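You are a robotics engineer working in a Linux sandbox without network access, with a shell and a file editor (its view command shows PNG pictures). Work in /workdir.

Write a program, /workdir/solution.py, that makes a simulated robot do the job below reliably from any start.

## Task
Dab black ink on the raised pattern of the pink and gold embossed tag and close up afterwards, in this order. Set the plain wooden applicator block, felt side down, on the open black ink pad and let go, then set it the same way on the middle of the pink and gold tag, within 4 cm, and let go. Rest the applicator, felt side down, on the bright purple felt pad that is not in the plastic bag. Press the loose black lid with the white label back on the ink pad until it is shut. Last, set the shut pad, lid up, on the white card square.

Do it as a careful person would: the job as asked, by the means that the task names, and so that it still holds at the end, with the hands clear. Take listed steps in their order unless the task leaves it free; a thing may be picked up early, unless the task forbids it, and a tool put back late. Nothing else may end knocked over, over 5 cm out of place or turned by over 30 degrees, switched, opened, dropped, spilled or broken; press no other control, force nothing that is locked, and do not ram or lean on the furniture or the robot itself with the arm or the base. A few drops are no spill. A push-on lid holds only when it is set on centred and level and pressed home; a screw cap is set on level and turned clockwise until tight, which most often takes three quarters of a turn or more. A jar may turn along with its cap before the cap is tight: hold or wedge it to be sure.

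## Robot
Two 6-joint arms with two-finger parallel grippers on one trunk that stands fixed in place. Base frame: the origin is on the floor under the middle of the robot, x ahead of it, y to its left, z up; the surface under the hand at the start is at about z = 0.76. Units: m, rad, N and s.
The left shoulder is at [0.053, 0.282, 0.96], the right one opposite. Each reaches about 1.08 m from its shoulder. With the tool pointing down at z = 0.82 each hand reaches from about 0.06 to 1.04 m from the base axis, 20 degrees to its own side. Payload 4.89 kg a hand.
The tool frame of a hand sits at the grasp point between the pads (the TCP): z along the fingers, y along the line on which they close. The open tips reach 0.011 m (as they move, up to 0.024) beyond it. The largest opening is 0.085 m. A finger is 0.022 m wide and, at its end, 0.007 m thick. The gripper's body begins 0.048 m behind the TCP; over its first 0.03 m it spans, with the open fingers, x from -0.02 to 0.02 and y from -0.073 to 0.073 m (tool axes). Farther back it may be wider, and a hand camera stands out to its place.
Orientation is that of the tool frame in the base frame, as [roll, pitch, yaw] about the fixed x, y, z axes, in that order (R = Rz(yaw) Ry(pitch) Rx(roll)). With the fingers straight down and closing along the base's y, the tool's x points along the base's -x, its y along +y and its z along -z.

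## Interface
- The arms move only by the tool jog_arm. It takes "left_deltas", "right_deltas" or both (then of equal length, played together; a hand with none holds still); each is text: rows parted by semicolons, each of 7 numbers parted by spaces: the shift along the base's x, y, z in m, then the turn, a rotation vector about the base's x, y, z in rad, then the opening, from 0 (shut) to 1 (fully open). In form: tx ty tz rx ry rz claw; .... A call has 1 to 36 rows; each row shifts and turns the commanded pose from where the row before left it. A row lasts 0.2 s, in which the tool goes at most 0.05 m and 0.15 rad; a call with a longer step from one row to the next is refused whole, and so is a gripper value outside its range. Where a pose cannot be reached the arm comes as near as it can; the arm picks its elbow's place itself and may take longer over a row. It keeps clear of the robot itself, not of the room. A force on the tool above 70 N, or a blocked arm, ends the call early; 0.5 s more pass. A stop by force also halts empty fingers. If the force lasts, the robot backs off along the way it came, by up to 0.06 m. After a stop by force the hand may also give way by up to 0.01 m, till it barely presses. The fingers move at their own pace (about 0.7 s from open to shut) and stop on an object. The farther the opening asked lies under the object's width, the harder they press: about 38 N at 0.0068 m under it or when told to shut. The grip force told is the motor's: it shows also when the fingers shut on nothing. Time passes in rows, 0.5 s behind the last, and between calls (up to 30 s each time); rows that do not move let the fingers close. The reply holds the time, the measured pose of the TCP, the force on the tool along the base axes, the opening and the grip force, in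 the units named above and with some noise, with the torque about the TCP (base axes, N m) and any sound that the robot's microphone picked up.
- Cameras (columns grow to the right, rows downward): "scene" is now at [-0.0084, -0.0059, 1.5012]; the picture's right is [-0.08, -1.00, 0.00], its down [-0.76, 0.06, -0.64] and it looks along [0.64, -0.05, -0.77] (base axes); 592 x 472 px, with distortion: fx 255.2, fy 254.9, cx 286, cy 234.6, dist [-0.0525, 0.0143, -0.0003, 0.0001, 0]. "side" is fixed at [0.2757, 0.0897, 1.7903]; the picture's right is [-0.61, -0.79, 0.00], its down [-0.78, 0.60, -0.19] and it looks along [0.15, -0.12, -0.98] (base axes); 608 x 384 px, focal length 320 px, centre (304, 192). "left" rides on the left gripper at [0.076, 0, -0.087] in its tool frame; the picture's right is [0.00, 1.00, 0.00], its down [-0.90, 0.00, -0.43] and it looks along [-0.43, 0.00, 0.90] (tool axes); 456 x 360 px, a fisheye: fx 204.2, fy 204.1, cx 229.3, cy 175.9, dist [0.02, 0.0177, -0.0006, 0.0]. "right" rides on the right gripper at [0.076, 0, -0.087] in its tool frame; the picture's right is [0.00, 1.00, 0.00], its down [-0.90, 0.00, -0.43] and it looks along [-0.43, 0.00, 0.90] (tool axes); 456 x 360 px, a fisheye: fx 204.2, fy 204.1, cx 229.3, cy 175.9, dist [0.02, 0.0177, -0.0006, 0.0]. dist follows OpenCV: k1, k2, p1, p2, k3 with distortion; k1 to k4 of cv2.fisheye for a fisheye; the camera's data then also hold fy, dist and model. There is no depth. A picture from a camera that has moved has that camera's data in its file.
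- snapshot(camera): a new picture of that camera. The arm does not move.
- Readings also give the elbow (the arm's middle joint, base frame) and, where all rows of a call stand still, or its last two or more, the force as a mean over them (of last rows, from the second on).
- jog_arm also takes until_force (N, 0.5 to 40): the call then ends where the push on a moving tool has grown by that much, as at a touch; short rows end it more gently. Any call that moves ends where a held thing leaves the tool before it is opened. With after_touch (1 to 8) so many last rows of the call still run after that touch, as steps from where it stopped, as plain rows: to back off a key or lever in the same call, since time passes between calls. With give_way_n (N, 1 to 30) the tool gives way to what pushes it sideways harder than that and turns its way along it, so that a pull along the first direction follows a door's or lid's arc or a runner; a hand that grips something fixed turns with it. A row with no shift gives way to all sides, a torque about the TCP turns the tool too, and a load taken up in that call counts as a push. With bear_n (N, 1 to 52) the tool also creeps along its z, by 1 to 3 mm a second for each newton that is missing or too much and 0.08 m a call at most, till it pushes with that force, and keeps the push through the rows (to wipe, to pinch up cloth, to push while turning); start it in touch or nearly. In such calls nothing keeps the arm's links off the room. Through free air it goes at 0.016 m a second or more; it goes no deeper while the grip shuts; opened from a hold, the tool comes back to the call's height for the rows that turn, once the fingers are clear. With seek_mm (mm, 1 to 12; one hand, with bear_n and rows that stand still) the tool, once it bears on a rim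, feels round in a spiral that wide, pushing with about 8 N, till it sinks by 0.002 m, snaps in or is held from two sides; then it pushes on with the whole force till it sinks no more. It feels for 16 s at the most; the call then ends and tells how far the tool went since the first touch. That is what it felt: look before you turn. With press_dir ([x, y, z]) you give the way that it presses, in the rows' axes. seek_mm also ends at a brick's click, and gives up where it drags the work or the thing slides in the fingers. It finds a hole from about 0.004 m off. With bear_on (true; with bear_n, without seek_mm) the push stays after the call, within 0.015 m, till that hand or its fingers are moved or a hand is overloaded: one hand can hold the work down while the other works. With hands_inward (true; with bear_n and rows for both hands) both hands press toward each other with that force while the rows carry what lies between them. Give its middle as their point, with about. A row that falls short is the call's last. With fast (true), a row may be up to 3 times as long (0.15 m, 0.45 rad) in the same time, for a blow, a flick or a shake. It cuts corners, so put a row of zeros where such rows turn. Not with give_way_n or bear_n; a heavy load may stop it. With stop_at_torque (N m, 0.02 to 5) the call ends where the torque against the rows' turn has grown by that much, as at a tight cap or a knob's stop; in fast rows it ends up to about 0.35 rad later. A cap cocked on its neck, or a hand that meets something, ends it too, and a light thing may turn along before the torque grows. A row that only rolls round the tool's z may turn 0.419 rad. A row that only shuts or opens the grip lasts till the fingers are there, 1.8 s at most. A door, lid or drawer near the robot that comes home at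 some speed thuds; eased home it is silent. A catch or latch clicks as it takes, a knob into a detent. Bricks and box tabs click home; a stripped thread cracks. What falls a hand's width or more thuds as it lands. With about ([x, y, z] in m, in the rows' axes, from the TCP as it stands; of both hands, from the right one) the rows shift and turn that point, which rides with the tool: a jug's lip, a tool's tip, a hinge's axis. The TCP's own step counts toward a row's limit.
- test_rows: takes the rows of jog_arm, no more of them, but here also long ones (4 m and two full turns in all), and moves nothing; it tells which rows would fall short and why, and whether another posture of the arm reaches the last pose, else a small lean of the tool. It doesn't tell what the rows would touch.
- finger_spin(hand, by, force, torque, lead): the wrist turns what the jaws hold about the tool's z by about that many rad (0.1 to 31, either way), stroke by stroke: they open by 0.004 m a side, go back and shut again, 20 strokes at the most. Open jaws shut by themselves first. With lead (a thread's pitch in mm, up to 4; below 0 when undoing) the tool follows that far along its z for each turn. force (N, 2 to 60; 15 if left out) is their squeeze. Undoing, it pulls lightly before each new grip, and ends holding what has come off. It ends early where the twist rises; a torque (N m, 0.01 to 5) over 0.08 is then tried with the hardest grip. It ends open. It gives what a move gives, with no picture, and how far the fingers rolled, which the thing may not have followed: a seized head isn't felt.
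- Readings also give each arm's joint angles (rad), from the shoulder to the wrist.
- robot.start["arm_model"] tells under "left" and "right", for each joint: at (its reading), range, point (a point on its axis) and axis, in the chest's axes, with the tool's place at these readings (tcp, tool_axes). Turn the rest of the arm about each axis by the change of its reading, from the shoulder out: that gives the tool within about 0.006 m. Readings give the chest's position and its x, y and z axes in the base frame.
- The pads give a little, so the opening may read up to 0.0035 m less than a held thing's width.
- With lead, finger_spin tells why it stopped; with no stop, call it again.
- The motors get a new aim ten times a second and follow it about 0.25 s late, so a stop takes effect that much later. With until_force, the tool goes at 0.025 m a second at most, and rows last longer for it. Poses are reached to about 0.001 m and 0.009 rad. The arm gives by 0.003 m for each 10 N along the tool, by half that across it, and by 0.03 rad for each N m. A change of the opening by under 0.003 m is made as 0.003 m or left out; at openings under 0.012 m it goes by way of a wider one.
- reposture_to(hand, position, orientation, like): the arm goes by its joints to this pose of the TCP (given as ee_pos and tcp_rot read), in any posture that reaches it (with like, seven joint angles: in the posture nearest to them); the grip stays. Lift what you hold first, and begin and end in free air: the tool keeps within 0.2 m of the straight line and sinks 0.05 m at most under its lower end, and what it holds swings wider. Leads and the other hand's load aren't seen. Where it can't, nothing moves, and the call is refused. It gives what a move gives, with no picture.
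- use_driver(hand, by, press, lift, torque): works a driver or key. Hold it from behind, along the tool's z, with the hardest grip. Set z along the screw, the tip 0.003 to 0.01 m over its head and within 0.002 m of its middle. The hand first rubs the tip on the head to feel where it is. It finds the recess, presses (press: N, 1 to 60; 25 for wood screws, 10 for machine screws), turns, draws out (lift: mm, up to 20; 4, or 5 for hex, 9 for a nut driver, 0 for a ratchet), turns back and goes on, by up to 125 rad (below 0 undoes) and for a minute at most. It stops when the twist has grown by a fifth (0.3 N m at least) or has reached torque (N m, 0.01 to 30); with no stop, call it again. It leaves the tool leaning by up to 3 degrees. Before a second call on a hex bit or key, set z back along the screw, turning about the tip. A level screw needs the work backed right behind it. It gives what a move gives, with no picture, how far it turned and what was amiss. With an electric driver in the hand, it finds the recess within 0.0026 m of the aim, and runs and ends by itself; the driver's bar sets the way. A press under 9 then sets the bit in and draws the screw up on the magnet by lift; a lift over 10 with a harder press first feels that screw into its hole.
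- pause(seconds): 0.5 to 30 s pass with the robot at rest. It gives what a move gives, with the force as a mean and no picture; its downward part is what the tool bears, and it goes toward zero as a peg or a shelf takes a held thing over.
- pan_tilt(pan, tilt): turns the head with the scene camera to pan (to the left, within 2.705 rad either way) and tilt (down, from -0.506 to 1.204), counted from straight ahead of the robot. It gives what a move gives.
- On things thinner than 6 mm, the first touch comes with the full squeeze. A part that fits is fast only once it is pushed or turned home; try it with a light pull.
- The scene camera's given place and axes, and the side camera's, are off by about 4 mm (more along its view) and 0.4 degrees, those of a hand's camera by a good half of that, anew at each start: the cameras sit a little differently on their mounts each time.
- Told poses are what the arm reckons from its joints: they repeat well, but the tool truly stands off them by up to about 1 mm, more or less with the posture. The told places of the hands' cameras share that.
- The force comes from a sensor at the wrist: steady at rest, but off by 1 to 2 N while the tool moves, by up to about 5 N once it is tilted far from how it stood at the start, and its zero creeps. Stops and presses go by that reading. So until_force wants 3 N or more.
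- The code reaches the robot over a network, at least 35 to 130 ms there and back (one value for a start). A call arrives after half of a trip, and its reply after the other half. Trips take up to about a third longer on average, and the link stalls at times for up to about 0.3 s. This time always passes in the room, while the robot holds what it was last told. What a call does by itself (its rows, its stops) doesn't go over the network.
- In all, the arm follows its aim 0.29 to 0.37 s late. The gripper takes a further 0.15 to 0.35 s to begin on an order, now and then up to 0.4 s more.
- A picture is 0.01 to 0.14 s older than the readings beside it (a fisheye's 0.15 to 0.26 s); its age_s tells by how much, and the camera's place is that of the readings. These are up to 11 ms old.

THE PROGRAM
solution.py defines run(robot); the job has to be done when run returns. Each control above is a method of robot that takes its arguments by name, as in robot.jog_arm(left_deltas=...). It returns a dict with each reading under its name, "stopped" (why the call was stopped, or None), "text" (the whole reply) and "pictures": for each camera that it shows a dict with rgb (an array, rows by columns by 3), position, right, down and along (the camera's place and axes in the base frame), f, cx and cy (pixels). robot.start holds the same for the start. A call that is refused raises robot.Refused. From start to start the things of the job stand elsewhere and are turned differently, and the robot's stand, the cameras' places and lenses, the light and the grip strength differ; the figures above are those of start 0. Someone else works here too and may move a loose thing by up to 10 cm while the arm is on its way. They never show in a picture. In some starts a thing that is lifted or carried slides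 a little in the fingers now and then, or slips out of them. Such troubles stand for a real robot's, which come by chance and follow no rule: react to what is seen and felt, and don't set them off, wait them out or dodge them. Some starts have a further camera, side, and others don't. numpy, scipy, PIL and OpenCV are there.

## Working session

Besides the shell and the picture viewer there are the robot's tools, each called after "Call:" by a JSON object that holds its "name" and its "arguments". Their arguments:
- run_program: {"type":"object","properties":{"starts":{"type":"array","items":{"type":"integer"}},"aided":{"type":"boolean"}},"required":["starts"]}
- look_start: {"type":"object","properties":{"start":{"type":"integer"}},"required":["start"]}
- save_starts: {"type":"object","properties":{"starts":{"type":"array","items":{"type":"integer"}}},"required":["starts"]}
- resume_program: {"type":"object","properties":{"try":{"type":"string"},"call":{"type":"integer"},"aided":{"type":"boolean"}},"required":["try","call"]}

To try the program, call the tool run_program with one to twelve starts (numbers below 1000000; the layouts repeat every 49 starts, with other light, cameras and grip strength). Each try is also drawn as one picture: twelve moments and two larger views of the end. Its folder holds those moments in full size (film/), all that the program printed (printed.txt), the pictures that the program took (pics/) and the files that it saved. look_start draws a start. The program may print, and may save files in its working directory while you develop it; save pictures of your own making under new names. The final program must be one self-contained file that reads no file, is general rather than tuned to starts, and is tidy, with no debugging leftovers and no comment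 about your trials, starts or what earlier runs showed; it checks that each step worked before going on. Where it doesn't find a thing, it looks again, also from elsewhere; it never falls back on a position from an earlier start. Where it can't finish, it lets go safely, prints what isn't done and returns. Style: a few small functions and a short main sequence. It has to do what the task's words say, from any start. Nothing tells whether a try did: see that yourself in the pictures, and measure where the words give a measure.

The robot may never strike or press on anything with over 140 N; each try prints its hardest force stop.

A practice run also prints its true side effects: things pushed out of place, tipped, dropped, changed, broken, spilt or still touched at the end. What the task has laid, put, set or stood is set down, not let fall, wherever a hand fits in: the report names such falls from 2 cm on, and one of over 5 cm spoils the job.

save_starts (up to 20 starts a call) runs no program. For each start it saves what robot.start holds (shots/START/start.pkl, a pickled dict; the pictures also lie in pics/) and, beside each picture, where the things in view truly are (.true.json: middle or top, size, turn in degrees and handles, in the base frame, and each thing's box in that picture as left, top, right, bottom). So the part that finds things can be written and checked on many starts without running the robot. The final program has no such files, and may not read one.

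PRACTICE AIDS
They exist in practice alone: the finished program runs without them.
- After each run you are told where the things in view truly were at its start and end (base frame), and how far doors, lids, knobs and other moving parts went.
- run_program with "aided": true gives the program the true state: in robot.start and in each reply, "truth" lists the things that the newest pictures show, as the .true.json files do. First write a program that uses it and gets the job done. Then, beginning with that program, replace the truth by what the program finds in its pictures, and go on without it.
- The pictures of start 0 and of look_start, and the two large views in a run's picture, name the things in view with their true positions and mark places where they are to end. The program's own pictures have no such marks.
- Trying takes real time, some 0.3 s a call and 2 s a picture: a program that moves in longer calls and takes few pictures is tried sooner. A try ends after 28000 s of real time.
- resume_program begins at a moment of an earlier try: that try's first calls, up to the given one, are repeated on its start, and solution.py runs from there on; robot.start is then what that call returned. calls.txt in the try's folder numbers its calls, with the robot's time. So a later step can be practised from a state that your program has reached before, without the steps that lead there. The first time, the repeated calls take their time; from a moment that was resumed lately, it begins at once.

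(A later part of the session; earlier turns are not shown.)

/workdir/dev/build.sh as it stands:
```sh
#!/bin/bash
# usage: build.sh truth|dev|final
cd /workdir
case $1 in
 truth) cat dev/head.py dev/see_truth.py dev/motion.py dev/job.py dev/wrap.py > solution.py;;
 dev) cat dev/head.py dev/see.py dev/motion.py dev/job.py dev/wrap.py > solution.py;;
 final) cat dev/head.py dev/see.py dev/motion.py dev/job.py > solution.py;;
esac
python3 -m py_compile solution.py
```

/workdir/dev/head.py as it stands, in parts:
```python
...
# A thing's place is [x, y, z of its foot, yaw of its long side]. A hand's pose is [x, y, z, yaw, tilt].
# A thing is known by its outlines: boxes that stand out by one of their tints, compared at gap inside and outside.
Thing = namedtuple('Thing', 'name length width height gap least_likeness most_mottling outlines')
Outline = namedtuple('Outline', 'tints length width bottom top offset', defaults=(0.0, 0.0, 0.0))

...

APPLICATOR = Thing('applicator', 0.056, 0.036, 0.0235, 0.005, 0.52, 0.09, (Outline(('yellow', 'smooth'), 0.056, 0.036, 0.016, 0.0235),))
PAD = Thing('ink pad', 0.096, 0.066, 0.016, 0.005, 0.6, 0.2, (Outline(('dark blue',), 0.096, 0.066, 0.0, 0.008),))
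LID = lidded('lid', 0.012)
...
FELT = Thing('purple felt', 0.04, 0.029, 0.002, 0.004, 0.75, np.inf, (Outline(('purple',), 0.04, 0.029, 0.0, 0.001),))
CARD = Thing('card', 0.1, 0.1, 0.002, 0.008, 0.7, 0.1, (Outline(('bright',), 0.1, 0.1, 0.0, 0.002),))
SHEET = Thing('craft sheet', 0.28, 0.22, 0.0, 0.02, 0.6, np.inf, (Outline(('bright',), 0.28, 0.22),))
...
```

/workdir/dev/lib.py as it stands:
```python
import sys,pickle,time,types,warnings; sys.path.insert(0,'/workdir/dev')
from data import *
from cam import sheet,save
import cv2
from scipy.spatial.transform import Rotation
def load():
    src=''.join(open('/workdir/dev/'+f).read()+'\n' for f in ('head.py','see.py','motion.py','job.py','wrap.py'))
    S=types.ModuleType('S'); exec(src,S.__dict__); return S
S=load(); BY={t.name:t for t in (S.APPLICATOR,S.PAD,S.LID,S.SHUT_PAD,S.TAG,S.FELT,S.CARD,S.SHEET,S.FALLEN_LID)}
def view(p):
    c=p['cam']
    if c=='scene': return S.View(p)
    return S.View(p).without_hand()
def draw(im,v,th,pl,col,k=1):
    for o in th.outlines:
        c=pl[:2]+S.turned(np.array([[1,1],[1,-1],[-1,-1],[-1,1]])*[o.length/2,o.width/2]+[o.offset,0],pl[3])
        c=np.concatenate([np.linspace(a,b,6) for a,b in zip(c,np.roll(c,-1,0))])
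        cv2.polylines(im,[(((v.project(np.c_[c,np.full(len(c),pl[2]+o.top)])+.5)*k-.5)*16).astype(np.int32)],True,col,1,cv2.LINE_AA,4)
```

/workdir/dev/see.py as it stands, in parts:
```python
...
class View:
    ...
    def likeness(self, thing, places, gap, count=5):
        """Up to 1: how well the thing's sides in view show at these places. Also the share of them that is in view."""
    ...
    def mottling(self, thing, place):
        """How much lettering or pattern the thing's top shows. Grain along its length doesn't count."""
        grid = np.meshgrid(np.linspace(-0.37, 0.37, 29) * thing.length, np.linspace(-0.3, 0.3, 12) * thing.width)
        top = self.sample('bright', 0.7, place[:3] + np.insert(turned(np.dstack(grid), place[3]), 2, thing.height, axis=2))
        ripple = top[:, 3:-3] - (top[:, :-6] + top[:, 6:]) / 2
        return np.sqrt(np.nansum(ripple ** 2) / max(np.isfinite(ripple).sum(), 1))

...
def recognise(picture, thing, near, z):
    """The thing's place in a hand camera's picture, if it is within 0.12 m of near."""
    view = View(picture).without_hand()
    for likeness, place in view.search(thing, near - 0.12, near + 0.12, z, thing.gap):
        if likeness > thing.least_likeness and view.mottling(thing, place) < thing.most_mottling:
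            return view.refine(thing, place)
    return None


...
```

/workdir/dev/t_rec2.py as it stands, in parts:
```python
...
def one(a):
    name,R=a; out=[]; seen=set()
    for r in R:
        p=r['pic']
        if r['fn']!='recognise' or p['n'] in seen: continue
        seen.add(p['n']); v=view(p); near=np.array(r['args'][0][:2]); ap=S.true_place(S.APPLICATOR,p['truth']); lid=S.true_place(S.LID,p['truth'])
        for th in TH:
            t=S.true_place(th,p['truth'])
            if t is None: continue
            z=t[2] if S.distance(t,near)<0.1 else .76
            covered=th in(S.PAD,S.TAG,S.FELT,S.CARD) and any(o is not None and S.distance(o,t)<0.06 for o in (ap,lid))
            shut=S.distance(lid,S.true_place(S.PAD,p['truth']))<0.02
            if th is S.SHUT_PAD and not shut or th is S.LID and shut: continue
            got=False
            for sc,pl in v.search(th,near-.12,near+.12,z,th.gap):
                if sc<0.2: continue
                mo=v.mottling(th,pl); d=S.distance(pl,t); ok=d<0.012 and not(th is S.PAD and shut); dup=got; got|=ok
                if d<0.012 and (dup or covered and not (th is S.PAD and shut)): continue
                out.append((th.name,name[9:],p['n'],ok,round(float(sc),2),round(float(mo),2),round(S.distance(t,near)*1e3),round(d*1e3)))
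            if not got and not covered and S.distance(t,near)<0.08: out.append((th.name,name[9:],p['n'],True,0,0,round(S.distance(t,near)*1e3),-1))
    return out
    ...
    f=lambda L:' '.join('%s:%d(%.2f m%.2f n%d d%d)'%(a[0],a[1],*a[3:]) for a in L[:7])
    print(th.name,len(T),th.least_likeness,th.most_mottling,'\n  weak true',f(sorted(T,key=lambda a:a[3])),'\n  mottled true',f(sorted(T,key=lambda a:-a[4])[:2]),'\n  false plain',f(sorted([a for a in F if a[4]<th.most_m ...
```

```bash
cd /workdir/dev; python3 - <<'E'
h=open('head.py').read()
h=h.replace("least_likeness most_mottling outlines","least_likeness plain outlines")
h=h.replace("0.0235, 0.005, 0.52, 0.09,","0.0235, 0.005, 0.45, True,").replace("0.016, 0.005, 0.6, 0.2,","0.016, 0.005, 0.42, True,").replace("0.008, 0.7, 0.1,","0.008, 0.55, True,").replace("np.inf","False")
open('head.py','w').write(h)
s=open('see.py').read()
s=s.replace("if likeness > thing.least_likeness and view.mottling(thing, place) < thing.most_mottling:","if likeness - 2.5 * thing.plain * view.mottling(thing, place) > thing.least_likeness:")
open('see.py','w').write(s)
s=open('t_rec2.py').read()
s=s.replace("mo=v.mottling(th,pl); d=","mo=v.mottling(th,pl); sc-=2.5*th.plain*mo; d=")
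s=s[:s.index("    print(th.name,len(T)")]+"    print(th.name,len(T),th.least_likeness,'\\n  weak true',f(sorted(T,key=lambda a:a[3])),'\\n  weak centred',f(sorted([a for a in T if a[5]<25],key=lambda a:a[3])),'\\n  false',f(sorted(F,key=lambda a:-a[3])))\n"
open('t_rec2.py','w').write(s)
E
time python3 t_rec2.py "applicator,ink pad,card" 021 023 024 025 038 2>&1 | cut -c1-260
```

```text
applicator 289 0.45 
  weak true 207:11(0.50 m0.02 n3 d3) 200:147(0.60 m0.01 n14 d4) 200:122(0.65 m0.02 n4 d4) 88:42(0.68 m0.02 n0 d6) 200:216(0.68 m0.01 n14 d1) 88:38(0.69 m0.02 n0 d6) 154:11(0.69 m0.02 n2 d2) 
  weak centred 207:11(0.50 m0.02 n3 d3) 200:147(0.60 m0.01 n14 d4) 200:122(0.65 m0.02 n4 d4) 88:42(0.68 m0.02 n0 d6) 200:216(0.68 m0.01 n14 d1) 88:38(0.69 m0.02 n0 d6) 154:11(0.69 m0.02 n2 d2) 
  false 80:31(0.41 m0.03 n1 d48) 186:101(0.41 m0.02 n520 d637) 200:49(0.41 m0.13 n617 d645) 186:171(0.40 m0.02 n520 d638) 148:25(0.40 m0.03 n515 d616) 200:262(0.39 m0.14 n645 d643) 71:147(0.38 m0.05 n225 d214)
ink pad 113 0.42 
  weak true 157:102(0.00 m0.13 n73 d2) 153:79(0.20 m0.11 n2 d2) 157:68(0.29 m0.11 n73 d2) 153:9(0.47 m0.09 n17 d3) 153:81(0.47 m0.07 n58 d3) 153:9(0.48 m0.09 n17 d3) 177:102(0.49 m0.08 n61 d2) 
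  weak centred 153:79(0.20 m0.11 n2 d2) 153:9(0.47 m0.09 n17 d3) 153:9(0.48 m0.09 n17 d3) 153:123(0.53 m0.09 n8 d2) 153:109(0.54 m0.08 n2 d3) 153:125(0.54 m0.09 n2 d2) 153:131(0.54 m0.08 n2 d2) 
  false 100:233(0.43 m0.04 n541 d564) 185:55(0.43 m0.04 n417 d410) 200:220(0.40 m0.02 n492 d539) 200:47(0.39 m0.02 n492 d539) 75:8(0.36 m0.07 n0 d139) 200:262(0.36 m0.03 n491 d539) 186:6(0.35 m0.01 n629 d737)
card 56 0.55 
  weak true 185:60(0.58 m0.03 n32 d1) 185:98(0.59 m0.02 n32 d1) 185:174(0.59 m0.02 n32 d1) 185:248(0.59 m0.02 n32 d1) 200:52(0.59 m0.03 n53 d2) 200:225(0.59 m0.03 n53 d2) 185:136(0.62 m0.01 n32 d1) 
  weak centred 155:81(0.76 m0.04 n4 d1) 153:110(0.78 m0.01 n16 d2) 153:147(0.78 m0.01 n16 d2) 153:93(0.79 m0.01 n15 d2) 153:127(0.79 m0.01 n15 d2) 100:98(0.82 m0.00 n9 d4) 153:144(0.83 m0.00 n16 d2) 
  false 100:287(0.43 m0.01 n247 d309) 100:137(0.42 m0.00 n247 d309) 100:213(0.42 m0.00 n247 d308) 185:110(0.40 m0.02 n333 d399) 185:260(0.39 m0.02 n333 d399) 185:186(0.37 m0.03 n333 d400) 100:176(0.36 m0.03 n247 d308)
real	6m6.917s
user	11m15.860s
sys	0m5.652s
```

```bash
cd /workdir/dev; python3 - <<'E'
h=open('head.py').read()
h=h.replace("least_likeness plain outlines","least_likeness plainness outlines")
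h=h.replace("0.45, True,","0.45, 2.5,").replace("0.42, True,","0.52, 1,").replace("0.55, True,","0.62, 1,").replace(", False,",", 0,")
h=h.replace("""outside.
Thing =""","""outside.
# The plainer it is, the more any lettering or pattern on its top counts against the likeness.
Thing =""")
open('head.py','w').write(h)
s=open('see.py').read()
s=s.replace("2.5 * thing.plain * view","thing.plainness * view")
open('see.py','w').write(s)
s=open('t_rec2.py').read()
s=s.replace("2.5*th.plain*mo","th.plainness*mo")
open('t_rec2.py','w').write(s)
E
sed -n 18,42p head.py | cut -c1-150; cd ..; dev/build.sh dev; grep -h "confirm tag" runs/02[145]*/log.txt runs/038*/log.txt | grep -o "err [0-9.]*" | sort -k2 -n | tail -8 | tr '\n' ' '
```

```text
# A thing's place is [x, y, z of its foot, yaw of its long side]. A hand's pose is [x, y, z, yaw, tilt].
# A thing is known by its outlines: boxes that stand out by one of their tints, compared at gap inside and outside.
# The plainer it is, the more any lettering or pattern on its top counts against the likeness.
Thing = namedtuple('Thing', 'name length width height gap least_likeness plainness outlines')
Outline = namedtuple('Outline', 'tints length width bottom top offset', defaults=(0.0, 0.0, 0.0))


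def lidded(name, height):
    label = Outline(('white',), 0.066, 0.0525, height, height, offset=0.0082)
    frame = Outline(('blue', 'dark'), 0.096, 0.066, height - 0.012, height)
    return Thing(name, 0.096, 0.066, height, 0.004, 0.62, 0, (label, frame))


APPLICATOR = Thing('applicator', 0.056, 0.036, 0.0235, 0.005, 0.45, 2.5, (Outline(('yellow', 'smooth'), 0.056, 0.036, 0.016, 0.0235),))
PAD = Thing('ink pad', 0.096, 0.066, 0.016, 0.005, 0.52, 1, (Outline(('dark blue',), 0.096, 0.066, 0.0, 0.008),))
LID = lidded('lid', 0.012)
SHUT_PAD = lidded('shut ink pad', 0.021)
FALLEN_LID = Thing('fallen lid', 0.112, 0.066, 0.02, 0.004, 0.55, 0, (Outline(('white',), 0.066, 0.0525, 0.02, 0.02),))
TAG = Thing('tag', 0.158, 0.079, 0.001, 0.011, 0.35, 0, (Outline(('bright',), 0.158, 0.079), Outline(('speckled',), 0.158, 0.079)))
FELT = Thing('purple felt', 0.04, 0.029, 0.002, 0.004, 0.75, 0, (Outline(('purple',), 0.04, 0.029, 0.0, 0.001),))
CARD = Thing('card', 0.1, 0.1, 0.002, 0.008, 0.62, 1, (Outline(('bright',), 0.1, 0.1, 0.0, 0.002),))
SHEET = Thing('craft sheet', 0.28, 0.22, 0.0, 0.02, 0.6, 0, (Outline(('bright',), 0.28, 0.22),))


err 4.1 err 4.6 err 4.7 err 5.2 err 7.0 err 13.6 err 14.0 err 14.6 
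```

Call:
{"name": "run_program", "arguments": {"starts": [200,211,212,214,215,216,217,219], "aided": true}}

```text
start 200: the program ran to its end; ended at 196 s after 92 calls; force stops 0; side effects: none; picture: runs/042_start200/film.png
truly, at the start (base frame, m): wooden ink applicator middle [0.912, 0.069, 0.773], turned 148.0 degrees; black ink pad middle [0.616, -0.168, 0.768], turned -113.0 degrees; inked embossed tag middle [0.475, 0.4, 0.761], turned 76.0 degrees; purple felt pad middle [0.866, 0.124, 0.761], its own corners [[0.841, 0.131, 0.761], [0.866, 0.103, 0.761], [0.886, 0.113, 0.761], [0.868, 0.147, 0.761]], 100% lying open; white mount board square middle [0.441, -0.333, 0.761], turned -9.0 degrees; press lever middle [0.818, -0.385, 0.997], turned to -0.0 degrees (shut 0.0, open 80.0); upper die middle [0.762, -0.385, 0.848], slid to -0.0 (shut 0.0, open 0.038); embossing press middle [0.77, -0.385, 0.837], turned -90.0 degrees; smooth foil tag middle [0.78, -0.211, 0.761], turned -94.0 degrees; embossed silver tag middle [0.755, -0.099, 0.761], turned -82.0 degrees; fluted lid middle [0.621, 0.339, 0.78], turned -120.0 degrees; embossing powder jar middle [0.621, 0.339, 0.771], turned -120.0 degrees; stained craft sheet middle [0.698, 0.125, 0.76], its own corners [[0.552, 0.226, 0.76], [0.566, 0.006, 0.76], [0.844, 0.024, 0.76], [0.83, 0.244, 0.76]], 100% lying open; heat tool switch middle [0.985, -0.205, 0.811], slid to 0.0 (shut 0.0, open 0.01); ink pad lid middle [0.42, 0.0, 0.766], turned -90.0 degrees; heat tool middle [0.985, -0.188, 0.784], turned -90.0 degrees
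truly, at the end (base frame, m): wooden ink applicator middle [0.866, 0.119, 0.776], turned 130.0 degrees; black ink pad middle [0.44, -0.334, 0.77], turned 171.0 degrees; inked embossed tag middle [0.475, 0.4, 0.761], turned 76.0 degrees; purple felt pad middle [0.866, 0.124, 0.762], its own corners [[0.841, 0.131, 0.763], [0.867, 0.103, 0.761], [0.886, 0.114, 0.761], [0.867, 0.147, 0.761]], 100% lying open; white mount board square middle [0.441, -0.333, 0.761], turned -9.0 degrees; ink pad lid middle [0.44, -0.334, 0.777], turned 171.0 degrees; fluted lid middle [0.621, 0.339, 0.78], turned -120.0 degrees; embossing powder jar middle [0.621, 0.339, 0.771], turned -120.0 degrees; foil tape roll middle [0.706, 0.397, 0.768], turned -90.0 degrees
truly, parts that move: press lever turns from 0 (shut) to 80 (open) degrees: -0 at the start, -0 to -0 on the way, -0 at the end; upper die slides from 0 (shut) to 38 (open) mm: -0 at the start, -0 to -0 on the way, -0 at the end; heat tool switch slides from 0 (shut) to 10 (open) mm: 0 at the start, 0 to 0 on the way, 0 at the end

start 211: the program ran to its end; ended at 232 s after 100 calls; force stops 0; side effects: none; picture: runs/042_start211/film.png
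truly, at the start (base frame, m): wooden ink applicator middle [0.635, 0.073, 0.773], turned -89.0 degrees; black ink pad middle [0.677, -0.153, 0.768], turned -5.0 degrees; inked embossed tag middle [0.463, 0.374, 0.761], turned 80.0 degrees; purple felt pad middle [0.966, 0.124, 0.761], its own corners [[0.941, 0.131, 0.761], [0.966, 0.103, 0.761], [0.986, 0.113, 0.761], [0.968, 0.147, 0.761]], 100% lying open; white mount board square middle [0.527, -0.236, 0.761], turned -47.0 degrees; fluted lid middle [0.721, 0.339, 0.78], turned -120.0 degrees; embossing powder jar middle [0.721, 0.339, 0.771], turned -120.0 degrees; foil tape roll middle [0.806, 0.397, 0.768], turned -90.0 degrees; green felt pad middle [0.844, 0.335, 0.77], its own corners [[0.823, 0.345, 0.766], [0.839, 0.313, 0.771], [0.864, 0.323, 0.774], [0.851, 0.357, 0.77]], 100% lying open; ink pad lid middle [0.52, 0.0, 0.766], turned -90.0 degrees; tan felt pad middle [0.84, 0.337, 0.767], its own corners [[0.822, 0.353, 0.763], [0.834, 0.316, 0.768], [0.857, 0.323, 0.771], [0.849, 0.359, 0.766]], 100% lying open; clean felt pad middle [0.845, 0.327, 0.763], its own corners [[0.835, 0.348, 0.762], [0.821, 0.326, 0.764], [0.855, 0.306, 0.765], [0.87, 0.328, 0.762]], 100% lying open; stained craft sheet middle [0.798, 0.125, 0.76], its own corners [[0.652, 0.226, 0.76], [0.666, 0.006, 0.76], [0.944, 0.024, 0.76], [0.93, 0.244, 0.76]], 100% lying open; magenta felt pad middle [0.857, 0.359, 0.765], its own corners [[0.848, 0.372, 0.762], [0.835, 0.352, 0.762], [0.867, 0.344, 0.767], [0.879, 0.366, 0.768]], 100% lying open; lamp head middle [0.835, 0.397, 1.303], turned to -0.0 degrees (shut -30.0, open 30.0); speckled grey felt pad middle [0.876, 0.245, 0.762], its own corners [[0.853, 0.261, 0.761], [0.854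, 0.232, 0.762], [0.898, 0.23, 0.762], [0.898, 0.258, 0.761]], 100% lying open
truly, at the end (base frame, m): wooden ink applicator middle [0.967, 0.123, 0.776], turned 129.0 degrees; black ink pad middle [0.529, -0.238, 0.77], turned 43.0 degrees; inked embossed tag middle [0.463, 0.374, 0.761], turned 81.0 degrees; purple felt pad middle [0.967, 0.126, 0.761], its own corners [[0.943, 0.136, 0.761], [0.965, 0.105, 0.761], [0.986, 0.113, 0.761], [0.971, 0.149, 0.761]], 100% lying open; white mount board square middle [0.527, -0.236, 0.761], turned -47.0 degrees; ink pad lid middle [0.529, -0.238, 0.777], turned -137.0 degrees
truly, parts that move: lamp head turns from -30 (shut) to 30 (open) degrees: -0 at the start, -0 to -0 on the way, -0 at the end; press lever turns from 0 (shut) to 80 (open) degrees: -0 at the start, -0 to -0 on the way, -0 at the end; upper die slides from 0 (shut) to 38 (open) mm: -0 at the start, -0 to -0 on the way, -0 at the end; heat tool switch slides from 0 (shut) to 10 (open) mm: 0 at the start, 0 to 0 on the way, 0 at the end

start 212: the program ran to its end; ended at 243 s after 102 calls; force stops 0; side effects: none; picture: runs/042_start212/film.png
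truly, at the start (base frame, m): wooden ink applicator middle [0.686, 0.058, 0.773], turned -37.0 degrees; black ink pad middle [0.557, -0.158, 0.768], turned 5.0 degrees; inked embossed tag middle [0.465, 0.149, 0.761], turned -50.0 degrees; purple felt pad middle [0.916, 0.124, 0.761], its own corners [[0.891, 0.131, 0.761], [0.916, 0.103, 0.761], [0.936, 0.113, 0.761], [0.918, 0.147, 0.761]], 100% lying open; white mount board square middle [0.409, -0.177, 0.761], turned -58.0 degrees; press lever middle [0.868, -0.385, 0.997], turned to -0.0 degrees (shut 0.0, open 80.0); upper die middle [0.812, -0.385, 0.848], slid to -0.0 (shut 0.0, open 0.038); embossing press middle [0.82, -0.385, 0.837], turned -90.0 degrees; smooth foil tag middle [0.83, -0.211, 0.761], turned -94.0 degrees; fluted lid middle [0.671, 0.339, 0.78], turned -120.0 degrees; embossing powder jar middle [0.671, 0.339, 0.771], turned -120.0 degrees; embossed silver tag middle [0.805, -0.099, 0.761], turned -82.0 degrees; lamp head middle [0.785, 0.398, 1.303], turned to -0.0 degrees (shut -30.0, open 30.0); stained craft sheet middle [0.748, 0.125, 0.76], its own corners [[0.602, 0.226, 0.76], [0.616, 0.006, 0.76], [0.894, 0.024, 0.76], [0.88, 0.244, 0.76]], 100% lying open; foil tape roll middle [0.756, 0.397, 0.768], turned -90.0 degrees; green felt pad middle [0.794, 0.335, 0.77], its own corners [[0.773, 0.345, 0.766], [0.789, 0.313, 0.771], [0.814, 0.323, 0.774], [0.801, 0.357, 0.77]], 100% lying open
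truly, at the end (base frame, m): wooden ink applicator middle [0.919, 0.119, 0.776], turned -52.0 degrees; black ink pad middle [0.41, -0.178, 0.77], turned 32.0 degrees; inked embossed tag middle [0.465, 0.149, 0.761], turned -50.0 degrees; purple felt pad middle [0.916, 0.124, 0.762], its own corners [[0.891, 0.131, 0.763], [0.917, 0.103, 0.761], [0.936, 0.113, 0.762], [0.917, 0.146, 0.765]], 100% lying open; white mount board square middle [0.409, -0.177, 0.761], turned -58.0 degrees; ink pad lid middle [0.41, -0.178, 0.777], turned -148.0 degrees; fluted lid middle [0.671, 0.339, 0.78], turned -120.0 degrees; embossing powder jar middle [0.671, 0.339, 0.771], turned -120.0 degrees
truly, parts that move: press lever turns from 0 (shut) to 80 (open) degrees: -0 at the start, -0 to -0 on the way, -0 at the end; upper die slides from 0 (shut) to 38 (open) mm: -0 at the start, -0 to -0 on the way, -0 at the end; lamp head turns from -30 (shut) to 30 (open) degrees: -0 at the start, -0 to -0 on the way, -0 at the end; heat tool switch slides from 0 (shut) to 10 (open) mm: 0 at the start, 0 to 0 on the way, 0 at the end

start 214: the program ran to its end; ended at 192 s after 91 calls; force stops 0; side effects: none; picture: runs/042_start214/film.png
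truly, at the start (base frame, m): wooden ink applicator middle [0.641, -0.096, 0.773], turned -173.0 degrees; black ink pad middle [0.528, -0.112, 0.768], turned -32.0 degrees; inked embossed tag middle [0.419, 0.369, 0.761], turned 5.0 degrees; purple felt pad middle [0.866, 0.174, 0.761], its own corners [[0.841, 0.181, 0.761], [0.866, 0.153, 0.761], [0.886, 0.163, 0.761], [0.868, 0.197, 0.761]], 100% lying open; white mount board square middle [0.322, -0.096, 0.761], turned -71.0 degrees; fluted lid middle [0.621, 0.389, 0.78], turned -120.0 degrees; used brown applicator felt middle [0.641, -0.096, 0.761], turned -173.0 degrees; embossing powder jar middle [0.621, 0.389, 0.771], turned -120.0 degrees; upper die middle [0.762, -0.335, 0.848], slid to -0.0 (shut 0.0, open 0.038); press lever middle [0.818, -0.335, 0.997], turned to -0.0 degrees (shut 0.0, open 80.0); green felt pad middle [0.744, 0.385, 0.77], its own corners [[0.723, 0.395, 0.766], [0.739, 0.363, 0.771], [0.764, 0.373, 0.774], [0.751, 0.407, 0.77]], 100% lying open; tan felt pad middle [0.74, 0.387, 0.767], its own corners [[0.722, 0.403, 0.763], [0.734, 0.366, 0.768], [0.757, 0.373, 0.771], [0.749, 0.409, 0.766]], 100% lying open; clean felt pad middle [0.752, 0.379, 0.767], its own corners [[0.742, 0.393, 0.764], [0.739, 0.364, 0.766], [0.762, 0.364, 0.769], [0.767, 0.394, 0.769]], 100% lying open; clean felt pad middle [0.745, 0.377, 0.763], its own corners [[0.735, 0.398, 0.762], [0.721, 0.376, 0.764], [0.755, 0.357, 0.765], [0.77, 0.378, 0.762]], 100% lying open; smooth foil tag middle [0.78, -0.161, 0.761], turned -94.0 degrees; speckled grey felt pad middle [0.776, 0.295, 0.762], its own corners [[0.753, 0.311, 0.761], [0.754, 0.282, 0.762], [0.798, 0.28, 0.762], [0.798, 0.308, 0.761]], 100%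 lying open
truly, at the end (base frame, m): wooden ink applicator middle [0.868, 0.17, 0.776], turned 129.0 degrees; black ink pad middle [0.322, -0.095, 0.77], turned 20.0 degrees; inked embossed tag middle [0.419, 0.369, 0.761], turned 5.0 degrees; purple felt pad middle [0.867, 0.176, 0.761], its own corners [[0.841, 0.183, 0.761], [0.867, 0.154, 0.761], [0.886, 0.165, 0.761], [0.868, 0.199, 0.761]], 100% lying open; white mount board square middle [0.322, -0.096, 0.761], turned -71.0 degrees; fluted lid middle [0.621, 0.389, 0.78], turned -120.0 degrees; embossing powder jar middle [0.621, 0.389, 0.771], turned -120.0 degrees; foil tape roll middle [0.706, 0.447, 0.768], turned -90.0 degrees
truly, parts that move: upper die slides from 0 (shut) to 38 (open) mm: -0 at the start, -0 to -0 on the way, -0 at the end; press lever turns from 0 (shut) to 80 (open) degrees: -0 at the start, -0 to -0 on the way, -0 at the end; heat tool switch slides from 0 (shut) to 10 (open) mm: 0 at the start, 0 to 0 on the way, 0 at the end

start 215: the program ran to its end; ended at 690 s after 263 calls; force stops 0; side effects: none; picture: runs/042_start215/film.png
truly, at the start (base frame, m): wooden ink applicator middle [0.785, 0.2, 0.773], turned 55.0 degrees; black ink pad middle [0.644, -0.21, 0.768], turned -96.0 degrees; inked embossed tag middle [0.499, 0.451, 0.761], turned 31.0 degrees; purple felt pad middle [0.916, 0.174, 0.761], its own corners [[0.891, 0.181, 0.761], [0.916, 0.153, 0.761], [0.936, 0.163, 0.761], [0.918, 0.197, 0.761]], 100% lying open; white mount board square middle [0.358, 0.046, 0.761], turned 103.0 degrees; fluted lid middle [0.671, 0.389, 0.78], turned -120.0 degrees; embossing powder jar middle [0.671, 0.389, 0.771], turned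 -120.0 degrees; foil tape roll middle [0.756, 0.447, 0.768], turned -90.0 degrees; green felt pad middle [0.794, 0.385, 0.77], its own corners [[0.773, 0.395, 0.766], [0.789, 0.363, 0.771], [0.814, 0.373, 0.774], [0.801, 0.407, 0.77]], 100% lying open; tan felt pad middle [0.79, 0.387, 0.767], its own corners [[0.772, 0.403, 0.763], [0.784, 0.366, 0.768], [0.807, 0.373, 0.771], [0.799, 0.409, 0.766]], 100% lying open; ink pad lid middle [0.47, 0.05, 0.766], turned -90.0 degrees; clean felt pad middle [0.795, 0.377, 0.763], its own corners [[0.785, 0.398, 0.762], [0.771, 0.376, 0.764], [0.805, 0.356, 0.765], [0.82, 0.378, 0.762]], 100% lying open; clean felt pad middle [0.802, 0.379, 0.767], its own corners [[0.792, 0.393, 0.764], [0.789, 0.364, 0.766], [0.812, 0.364, 0.769], [0.817, 0.394, 0.769]], 100% lying open; magenta felt pad middle [0.807, 0.409, 0.765], its own corners [[0.798, 0.422, 0.762], [0.785, 0.402, 0.762], [0.817, 0.394, 0.767], [0.829, 0.416, 0.768]], 100% lying open; clear plastic bag middle [0.843, 0.41, 0.766]; pink felt pad middle [0.836, 0.409, 0.762], its own corners [[0.814, 0.418, 0.762], [0.819, 0.393, 0.762], [0.857, 0.4, 0.762], [0.854, 0.426, 0.763]], 100% lying open
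truly, at the end (base frame, m): wooden ink applicator middle [0.927, 0.17, 0.773], turned 132.0 degrees; black ink pad middle [0.355, 0.046, 0.77], turned -77.0 degrees; inked embossed tag middle [0.499, 0.451, 0.761], turned 31.0 degrees; purple felt pad middle [0.939, 0.19, 0.77], its own corners [[0.919, 0.201, 0.762], [0.933, 0.171, 0.764], [0.954, 0.18, 0.772], [0.94, 0.209, 0.78]], 80% lying open; white mount board square middle [0.358, 0.046, 0.761], turned 103.0 degrees; fluted lid middle [0.671, 0.389, 0.78], turned -120.0 degrees; embossing powder jar middle [0.671, 0.389, 0.771], turned -120.0 degrees
truly, parts that move: upper die slides from 0 (shut) to 38 (open) mm: -0 at the start, -0 to -0 on the way, -0 at the end; press lever turns from 0 (shut) to 80 (open) degrees: -0 at the start, -0 to -0 on the way, -0 at the end; heat tool switch slides from 0 (shut) to 10 (open) mm: 0 at the start, 0 to 0 on the way, 0 at the end
Could not set the applicator on the ink pad: stopped in row 11 (left hand): the held thing left the tool; the commanded pose is now the measured one
Could not shut the ink pad: stopped in row 14 (right hand): the held thing left the tool; the commanded pose is now the measured one
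Could not shut the ink pad: stopped in row 10 (left hand): the held thing left the tool; the commanded pose is now the measured one
Could not set the ink pad on the card: stopped in row 5 (left hand): the held thing left the tool; the commanded pose is now the measured one

start 216: the program ran to its end; ended at 247 s after 102 calls; force stops 0; side effects: none; picture: runs/042_start216/film.png
truly, at the start (base frame, m): wooden ink applicator middle [0.87, 0.023, 0.773], turned -42.0 degrees; black ink pad middle [0.609, -0.23, 0.768], turned 36.0 degrees; inked embossed tag middle [0.524, 0.287, 0.761], turned -4.0 degrees; purple felt pad middle [0.916, 0.124, 0.761], its own corners [[0.891, 0.131, 0.761], [0.916, 0.103, 0.761], [0.936, 0.113, 0.761], [0.918, 0.147, 0.761]], 100% lying open; white mount board square middle [0.387, -0.319, 0.761], turned 49.0 degrees; upper die middle [0.812, -0.385, 0.848], slid to -0.0 (shut 0.0, open 0.038); press lever middle [0.868, -0.385, 0.997], turned to -0.0 degrees (shut 0.0, open 80.0); smooth foil tag middle [0.83, -0.211, 0.761], turned -94.0 degrees; embossing press middle [0.82, -0.385, 0.837], turned -90.0 degrees; fluted lid middle [0.671, 0.339, 0.78], turned -120.0 degrees; embossed silver tag middle [0.805, -0.099, 0.761], turned -82.0 degrees; embossing powder jar middle [0.671, 0.339, 0.771], turned -120.0 degrees; ink pad lid middle [0.47, 0.0, 0.766], turned -90.0 degrees; stained craft sheet middle [0.748, 0.125, 0.76], its own corners [[0.602, 0.226, 0.76], [0.616, 0.006, 0.76], [0.894, 0.024, 0.763], [0.88, 0.244, 0.76]], 100% lying open; foil tape roll middle [0.756, 0.397, 0.768], turned -90.0 degrees; green felt pad middle [0.794, 0.335, 0.77], its own corners [[0.773, 0.345,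 0.766], [0.789, 0.313, 0.771], [0.814, 0.323, 0.774], [0.801, 0.357, 0.77]], 100% lying open
truly, at the end (base frame, m): wooden ink applicator middle [0.92, 0.117, 0.776], turned 128.0 degrees; black ink pad middle [0.385, -0.319, 0.77], turned 49.0 degrees; inked embossed tag middle [0.524, 0.287, 0.761], turned -4.0 degrees; purple felt pad middle [0.916, 0.124, 0.762], its own corners [[0.892, 0.132, 0.761], [0.916, 0.103, 0.761], [0.936, 0.113, 0.761], [0.918, 0.147, 0.764]], 100% lying open; white mount board square middle [0.387, -0.319, 0.761], turned 49.0 degrees; ink pad lid middle [0.385, -0.319, 0.777], turned -131.0 degrees; fluted lid middle [0.671, 0.339, 0.78], turned -120.0 degrees; embossing powder jar middle [0.671, 0.339, 0.771], turned -120.0 degrees
truly, parts that move: upper die slides from 0 (shut) to 38 (open) mm: -0 at the start, -0 to -0 on the way, -0 at the end; press lever turns from 0 (shut) to 80 (open) degrees: -0 at the start, -0 to -0 on the way, -0 at the end; heat tool switch slides from 0 (shut) to 10 (open) mm: 0 at the start, 0 to 0 on the way, 0 at the end

start 217: the program ran to its end; ended at 227 s after 100 calls; force stops 0; side effects: none; picture: runs/042_start217/film.png
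truly, at the start (base frame, m): wooden ink applicator middle [0.772, -0.009, 0.773], turned 164.0 degrees; black ink pad middle [0.64, -0.182, 0.768], turned -82.0 degrees; inked embossed tag middle [0.521, 0.294, 0.761], turned -151.0 degrees; purple felt pad middle [0.916, 0.124, 0.761], its own corners [[0.891, 0.131, 0.761], [0.916, 0.103, 0.761], [0.936, 0.113, 0.761], [0.918, 0.147, 0.761]], 100% lying open; white mount board square middle [0.353, -0.195, 0.761], turned -26.0 degrees; fluted lid middle [0.671, 0.339, 0.78], turned -120.0 degrees; press lever middle [0.868, -0.385, 0.997], turned to -0.0 degrees (shut 0.0, open 80.0); embossing powder jar middle [0.671, 0.339, 0.771], turned -120.0 degrees; upper die middle [0.812, -0.385, 0.848], slid to -0.0 (shut 0.0, open 0.038); green felt pad middle [0.794, 0.335, 0.77], its own corners [[0.773, 0.345, 0.766], [0.789, 0.313, 0.771], [0.814, 0.323, 0.774], [0.801, 0.357, 0.77]], 100% lying open; stained craft sheet middle [0.748, 0.125, 0.76], its own corners [[0.602, 0.226, 0.76], [0.616, 0.006, 0.76], [0.894, 0.024, 0.76], [0.88, 0.244, 0.76]], 100% lying open; tan felt pad middle [0.79, 0.337, 0.767], its own corners [[0.772, 0.353, 0.763], [0.784, 0.316, 0.768], [0.807, 0.323, 0.771], [0.799, 0.359, 0.766]], 100% lying open; clean felt pad middle [0.795, 0.327, 0.763], its own corners [[0.785, 0.348, 0.762], [0.771, 0.326, 0.764], [0.805, 0.306, 0.765], [0.82, 0.328, 0.762]], 100% lying open; clean felt pad middle [0.802, 0.329, 0.767], its own corners [[0.792, 0.343, 0.764], [0.789, 0.314, 0.766], [0.812, 0.314, 0.769], [0.817, 0.344, 0.769]], 100% lying open; speckled grey felt pad middle [0.826, 0.245, 0.762], its own corners [[0.803, 0.261, 0.761], [0.804, 0.232, 0.762], [0.848, 0.23, 0.762], [0.848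, 0.258, 0.761]], 100% lying open; foil tape roll middle [0.756, 0.397, 0.768], turned -90.0 degrees
truly, at the end (base frame, m): wooden ink applicator middle [0.918, 0.119, 0.776], turned 129.0 degrees; black ink pad middle [0.354, -0.196, 0.77], turned -116.0 degrees; inked embossed tag middle [0.52, 0.294, 0.761], turned -151.0 degrees; purple felt pad middle [0.915, 0.124, 0.761], its own corners [[0.891, 0.135, 0.761], [0.912, 0.103, 0.761], [0.933, 0.111, 0.761], [0.919, 0.147, 0.761]], 100% lying open; white mount board square middle [0.353, -0.195, 0.761], turned -26.0 degrees; ink pad lid middle [0.354, -0.196, 0.777], turned -116.0 degrees; fluted lid middle [0.671, 0.339, 0.78], turned -120.0 degrees; embossing powder jar middle [0.671, 0.339, 0.771], turned -120.0 degrees
truly, parts that move: press lever turns from 0 (shut) to 80 (open) degrees: -0 at the start, -0 to -0 on the way, -0 at the end; upper die slides from 0 (shut) to 38 (open) mm: -0 at the start, -0 to -0 on the way, -0 at the end; heat tool switch slides from 0 (shut) to 10 (open) mm: 0 at the start, 0 to 0 on the way, 0 at the end

start 219: the program ran to its end; ended at 235 s after 100 calls; force stops 0; side effects: none; picture: runs/042_start219/film.png
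truly, at the start (base frame, m): wooden ink applicator middle [0.579, 0.088, 0.773], turned -49.0 degrees; black ink pad middle [0.66, -0.143, 0.768], turned 78.0 degrees; inked embossed tag middle [0.384, 0.353, 0.761], turned 108.0 degrees; purple felt pad middle [0.916, 0.124, 0.761], its own corners [[0.891, 0.131, 0.761], [0.916, 0.103, 0.761], [0.936, 0.113, 0.761], [0.918, 0.147, 0.761]], 100% lying open; white mount board square middle [0.353, -0.256, 0.761], turned -41.0 degrees; fluted lid middle [0.671, 0.339, 0.78], turned -120.0 degrees; embossing powder jar middle [0.671, 0.339, 0.771], turned -120.0 degrees; green felt pad middle [0.794, 0.335, 0.77], its own corners [[0.773, 0.345, 0.766], [0.789, 0.313, 0.771], [0.814, 0.323, 0.774], [0.801, 0.357, 0.77]], 100% lying open; tan felt pad middle [0.79, 0.337, 0.767], its own corners [[0.772, 0.353, 0.763], [0.784, 0.316, 0.768], [0.807, 0.323, 0.771], [0.799, 0.359, 0.766]], 100% lying open; clean felt pad middle [0.795, 0.327, 0.763], its own corners [[0.785, 0.348, 0.762], [0.771, 0.326, 0.764], [0.805, 0.306, 0.765], [0.82, 0.328, 0.762]], 100% lying open; foil tape roll middle [0.756, 0.397, 0.768], turned -90.0 degrees; clean felt pad middle [0.802, 0.329, 0.767], its own corners [[0.792, 0.343, 0.764], [0.789, 0.314, 0.766], [0.812, 0.314, 0.769], [0.817, 0.344, 0.769]], 100% lying open; stained craft sheet middle [0.748, 0.125, 0.76], its own corners [[0.602, 0.226, 0.76], [0.616, 0.006, 0.76], [0.894, 0.024, 0.76], [0.88, 0.244, 0.76]], 100% lying open; embossed silver tag middle [0.805, -0.099, 0.761], turned -82.0 degrees; speckled grey felt pad middle [0.826, 0.245, 0.762], its own corners [[0.803, 0.261, 0.761], [0.804, 0.232, 0.762], [0.848, 0.23, 0.762], [0.848, 0.258, 0.761]], 100% lying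 open; magenta felt pad middle [0.807, 0.359, 0.765], its own corners [[0.798, 0.372, 0.762], [0.785, 0.352, 0.762], [0.817, 0.344, 0.767], [0.829, 0.366, 0.768]], 100% lying open
truly, at the end (base frame, m): wooden ink applicator middle [0.917, 0.12, 0.776], turned -53.0 degrees; black ink pad middle [0.353, -0.256, 0.77], turned 48.0 degrees; inked embossed tag middle [0.384, 0.353, 0.761], turned 108.0 degrees; purple felt pad middle [0.916, 0.124, 0.762], its own corners [[0.891, 0.132, 0.761], [0.916, 0.103, 0.761], [0.935, 0.113, 0.761], [0.918, 0.147, 0.763]], 100% lying open; white mount board square middle [0.353, -0.256, 0.761], turned -41.0 degrees; ink pad lid middle [0.353, -0.256, 0.777], turned -131.0 degrees; fluted lid middle [0.671, 0.339, 0.78], turned -120.0 degrees; embossing powder jar middle [0.671, 0.339, 0.771], turned -120.0 degrees
truly, parts that move: press lever turns from 0 (shut) to 80 (open) degrees: -0 at the start, -0 to -0 on the way, -0 at the end; upper die slides from 0 (shut) to 38 (open) mm: -0 at the start, -0 to -0 on the way, -0 at the end; heat tool switch slides from 0 (shut) to 10 (open) mm: 0 at the start, 0 to 0 on the way, 0 at the end
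```

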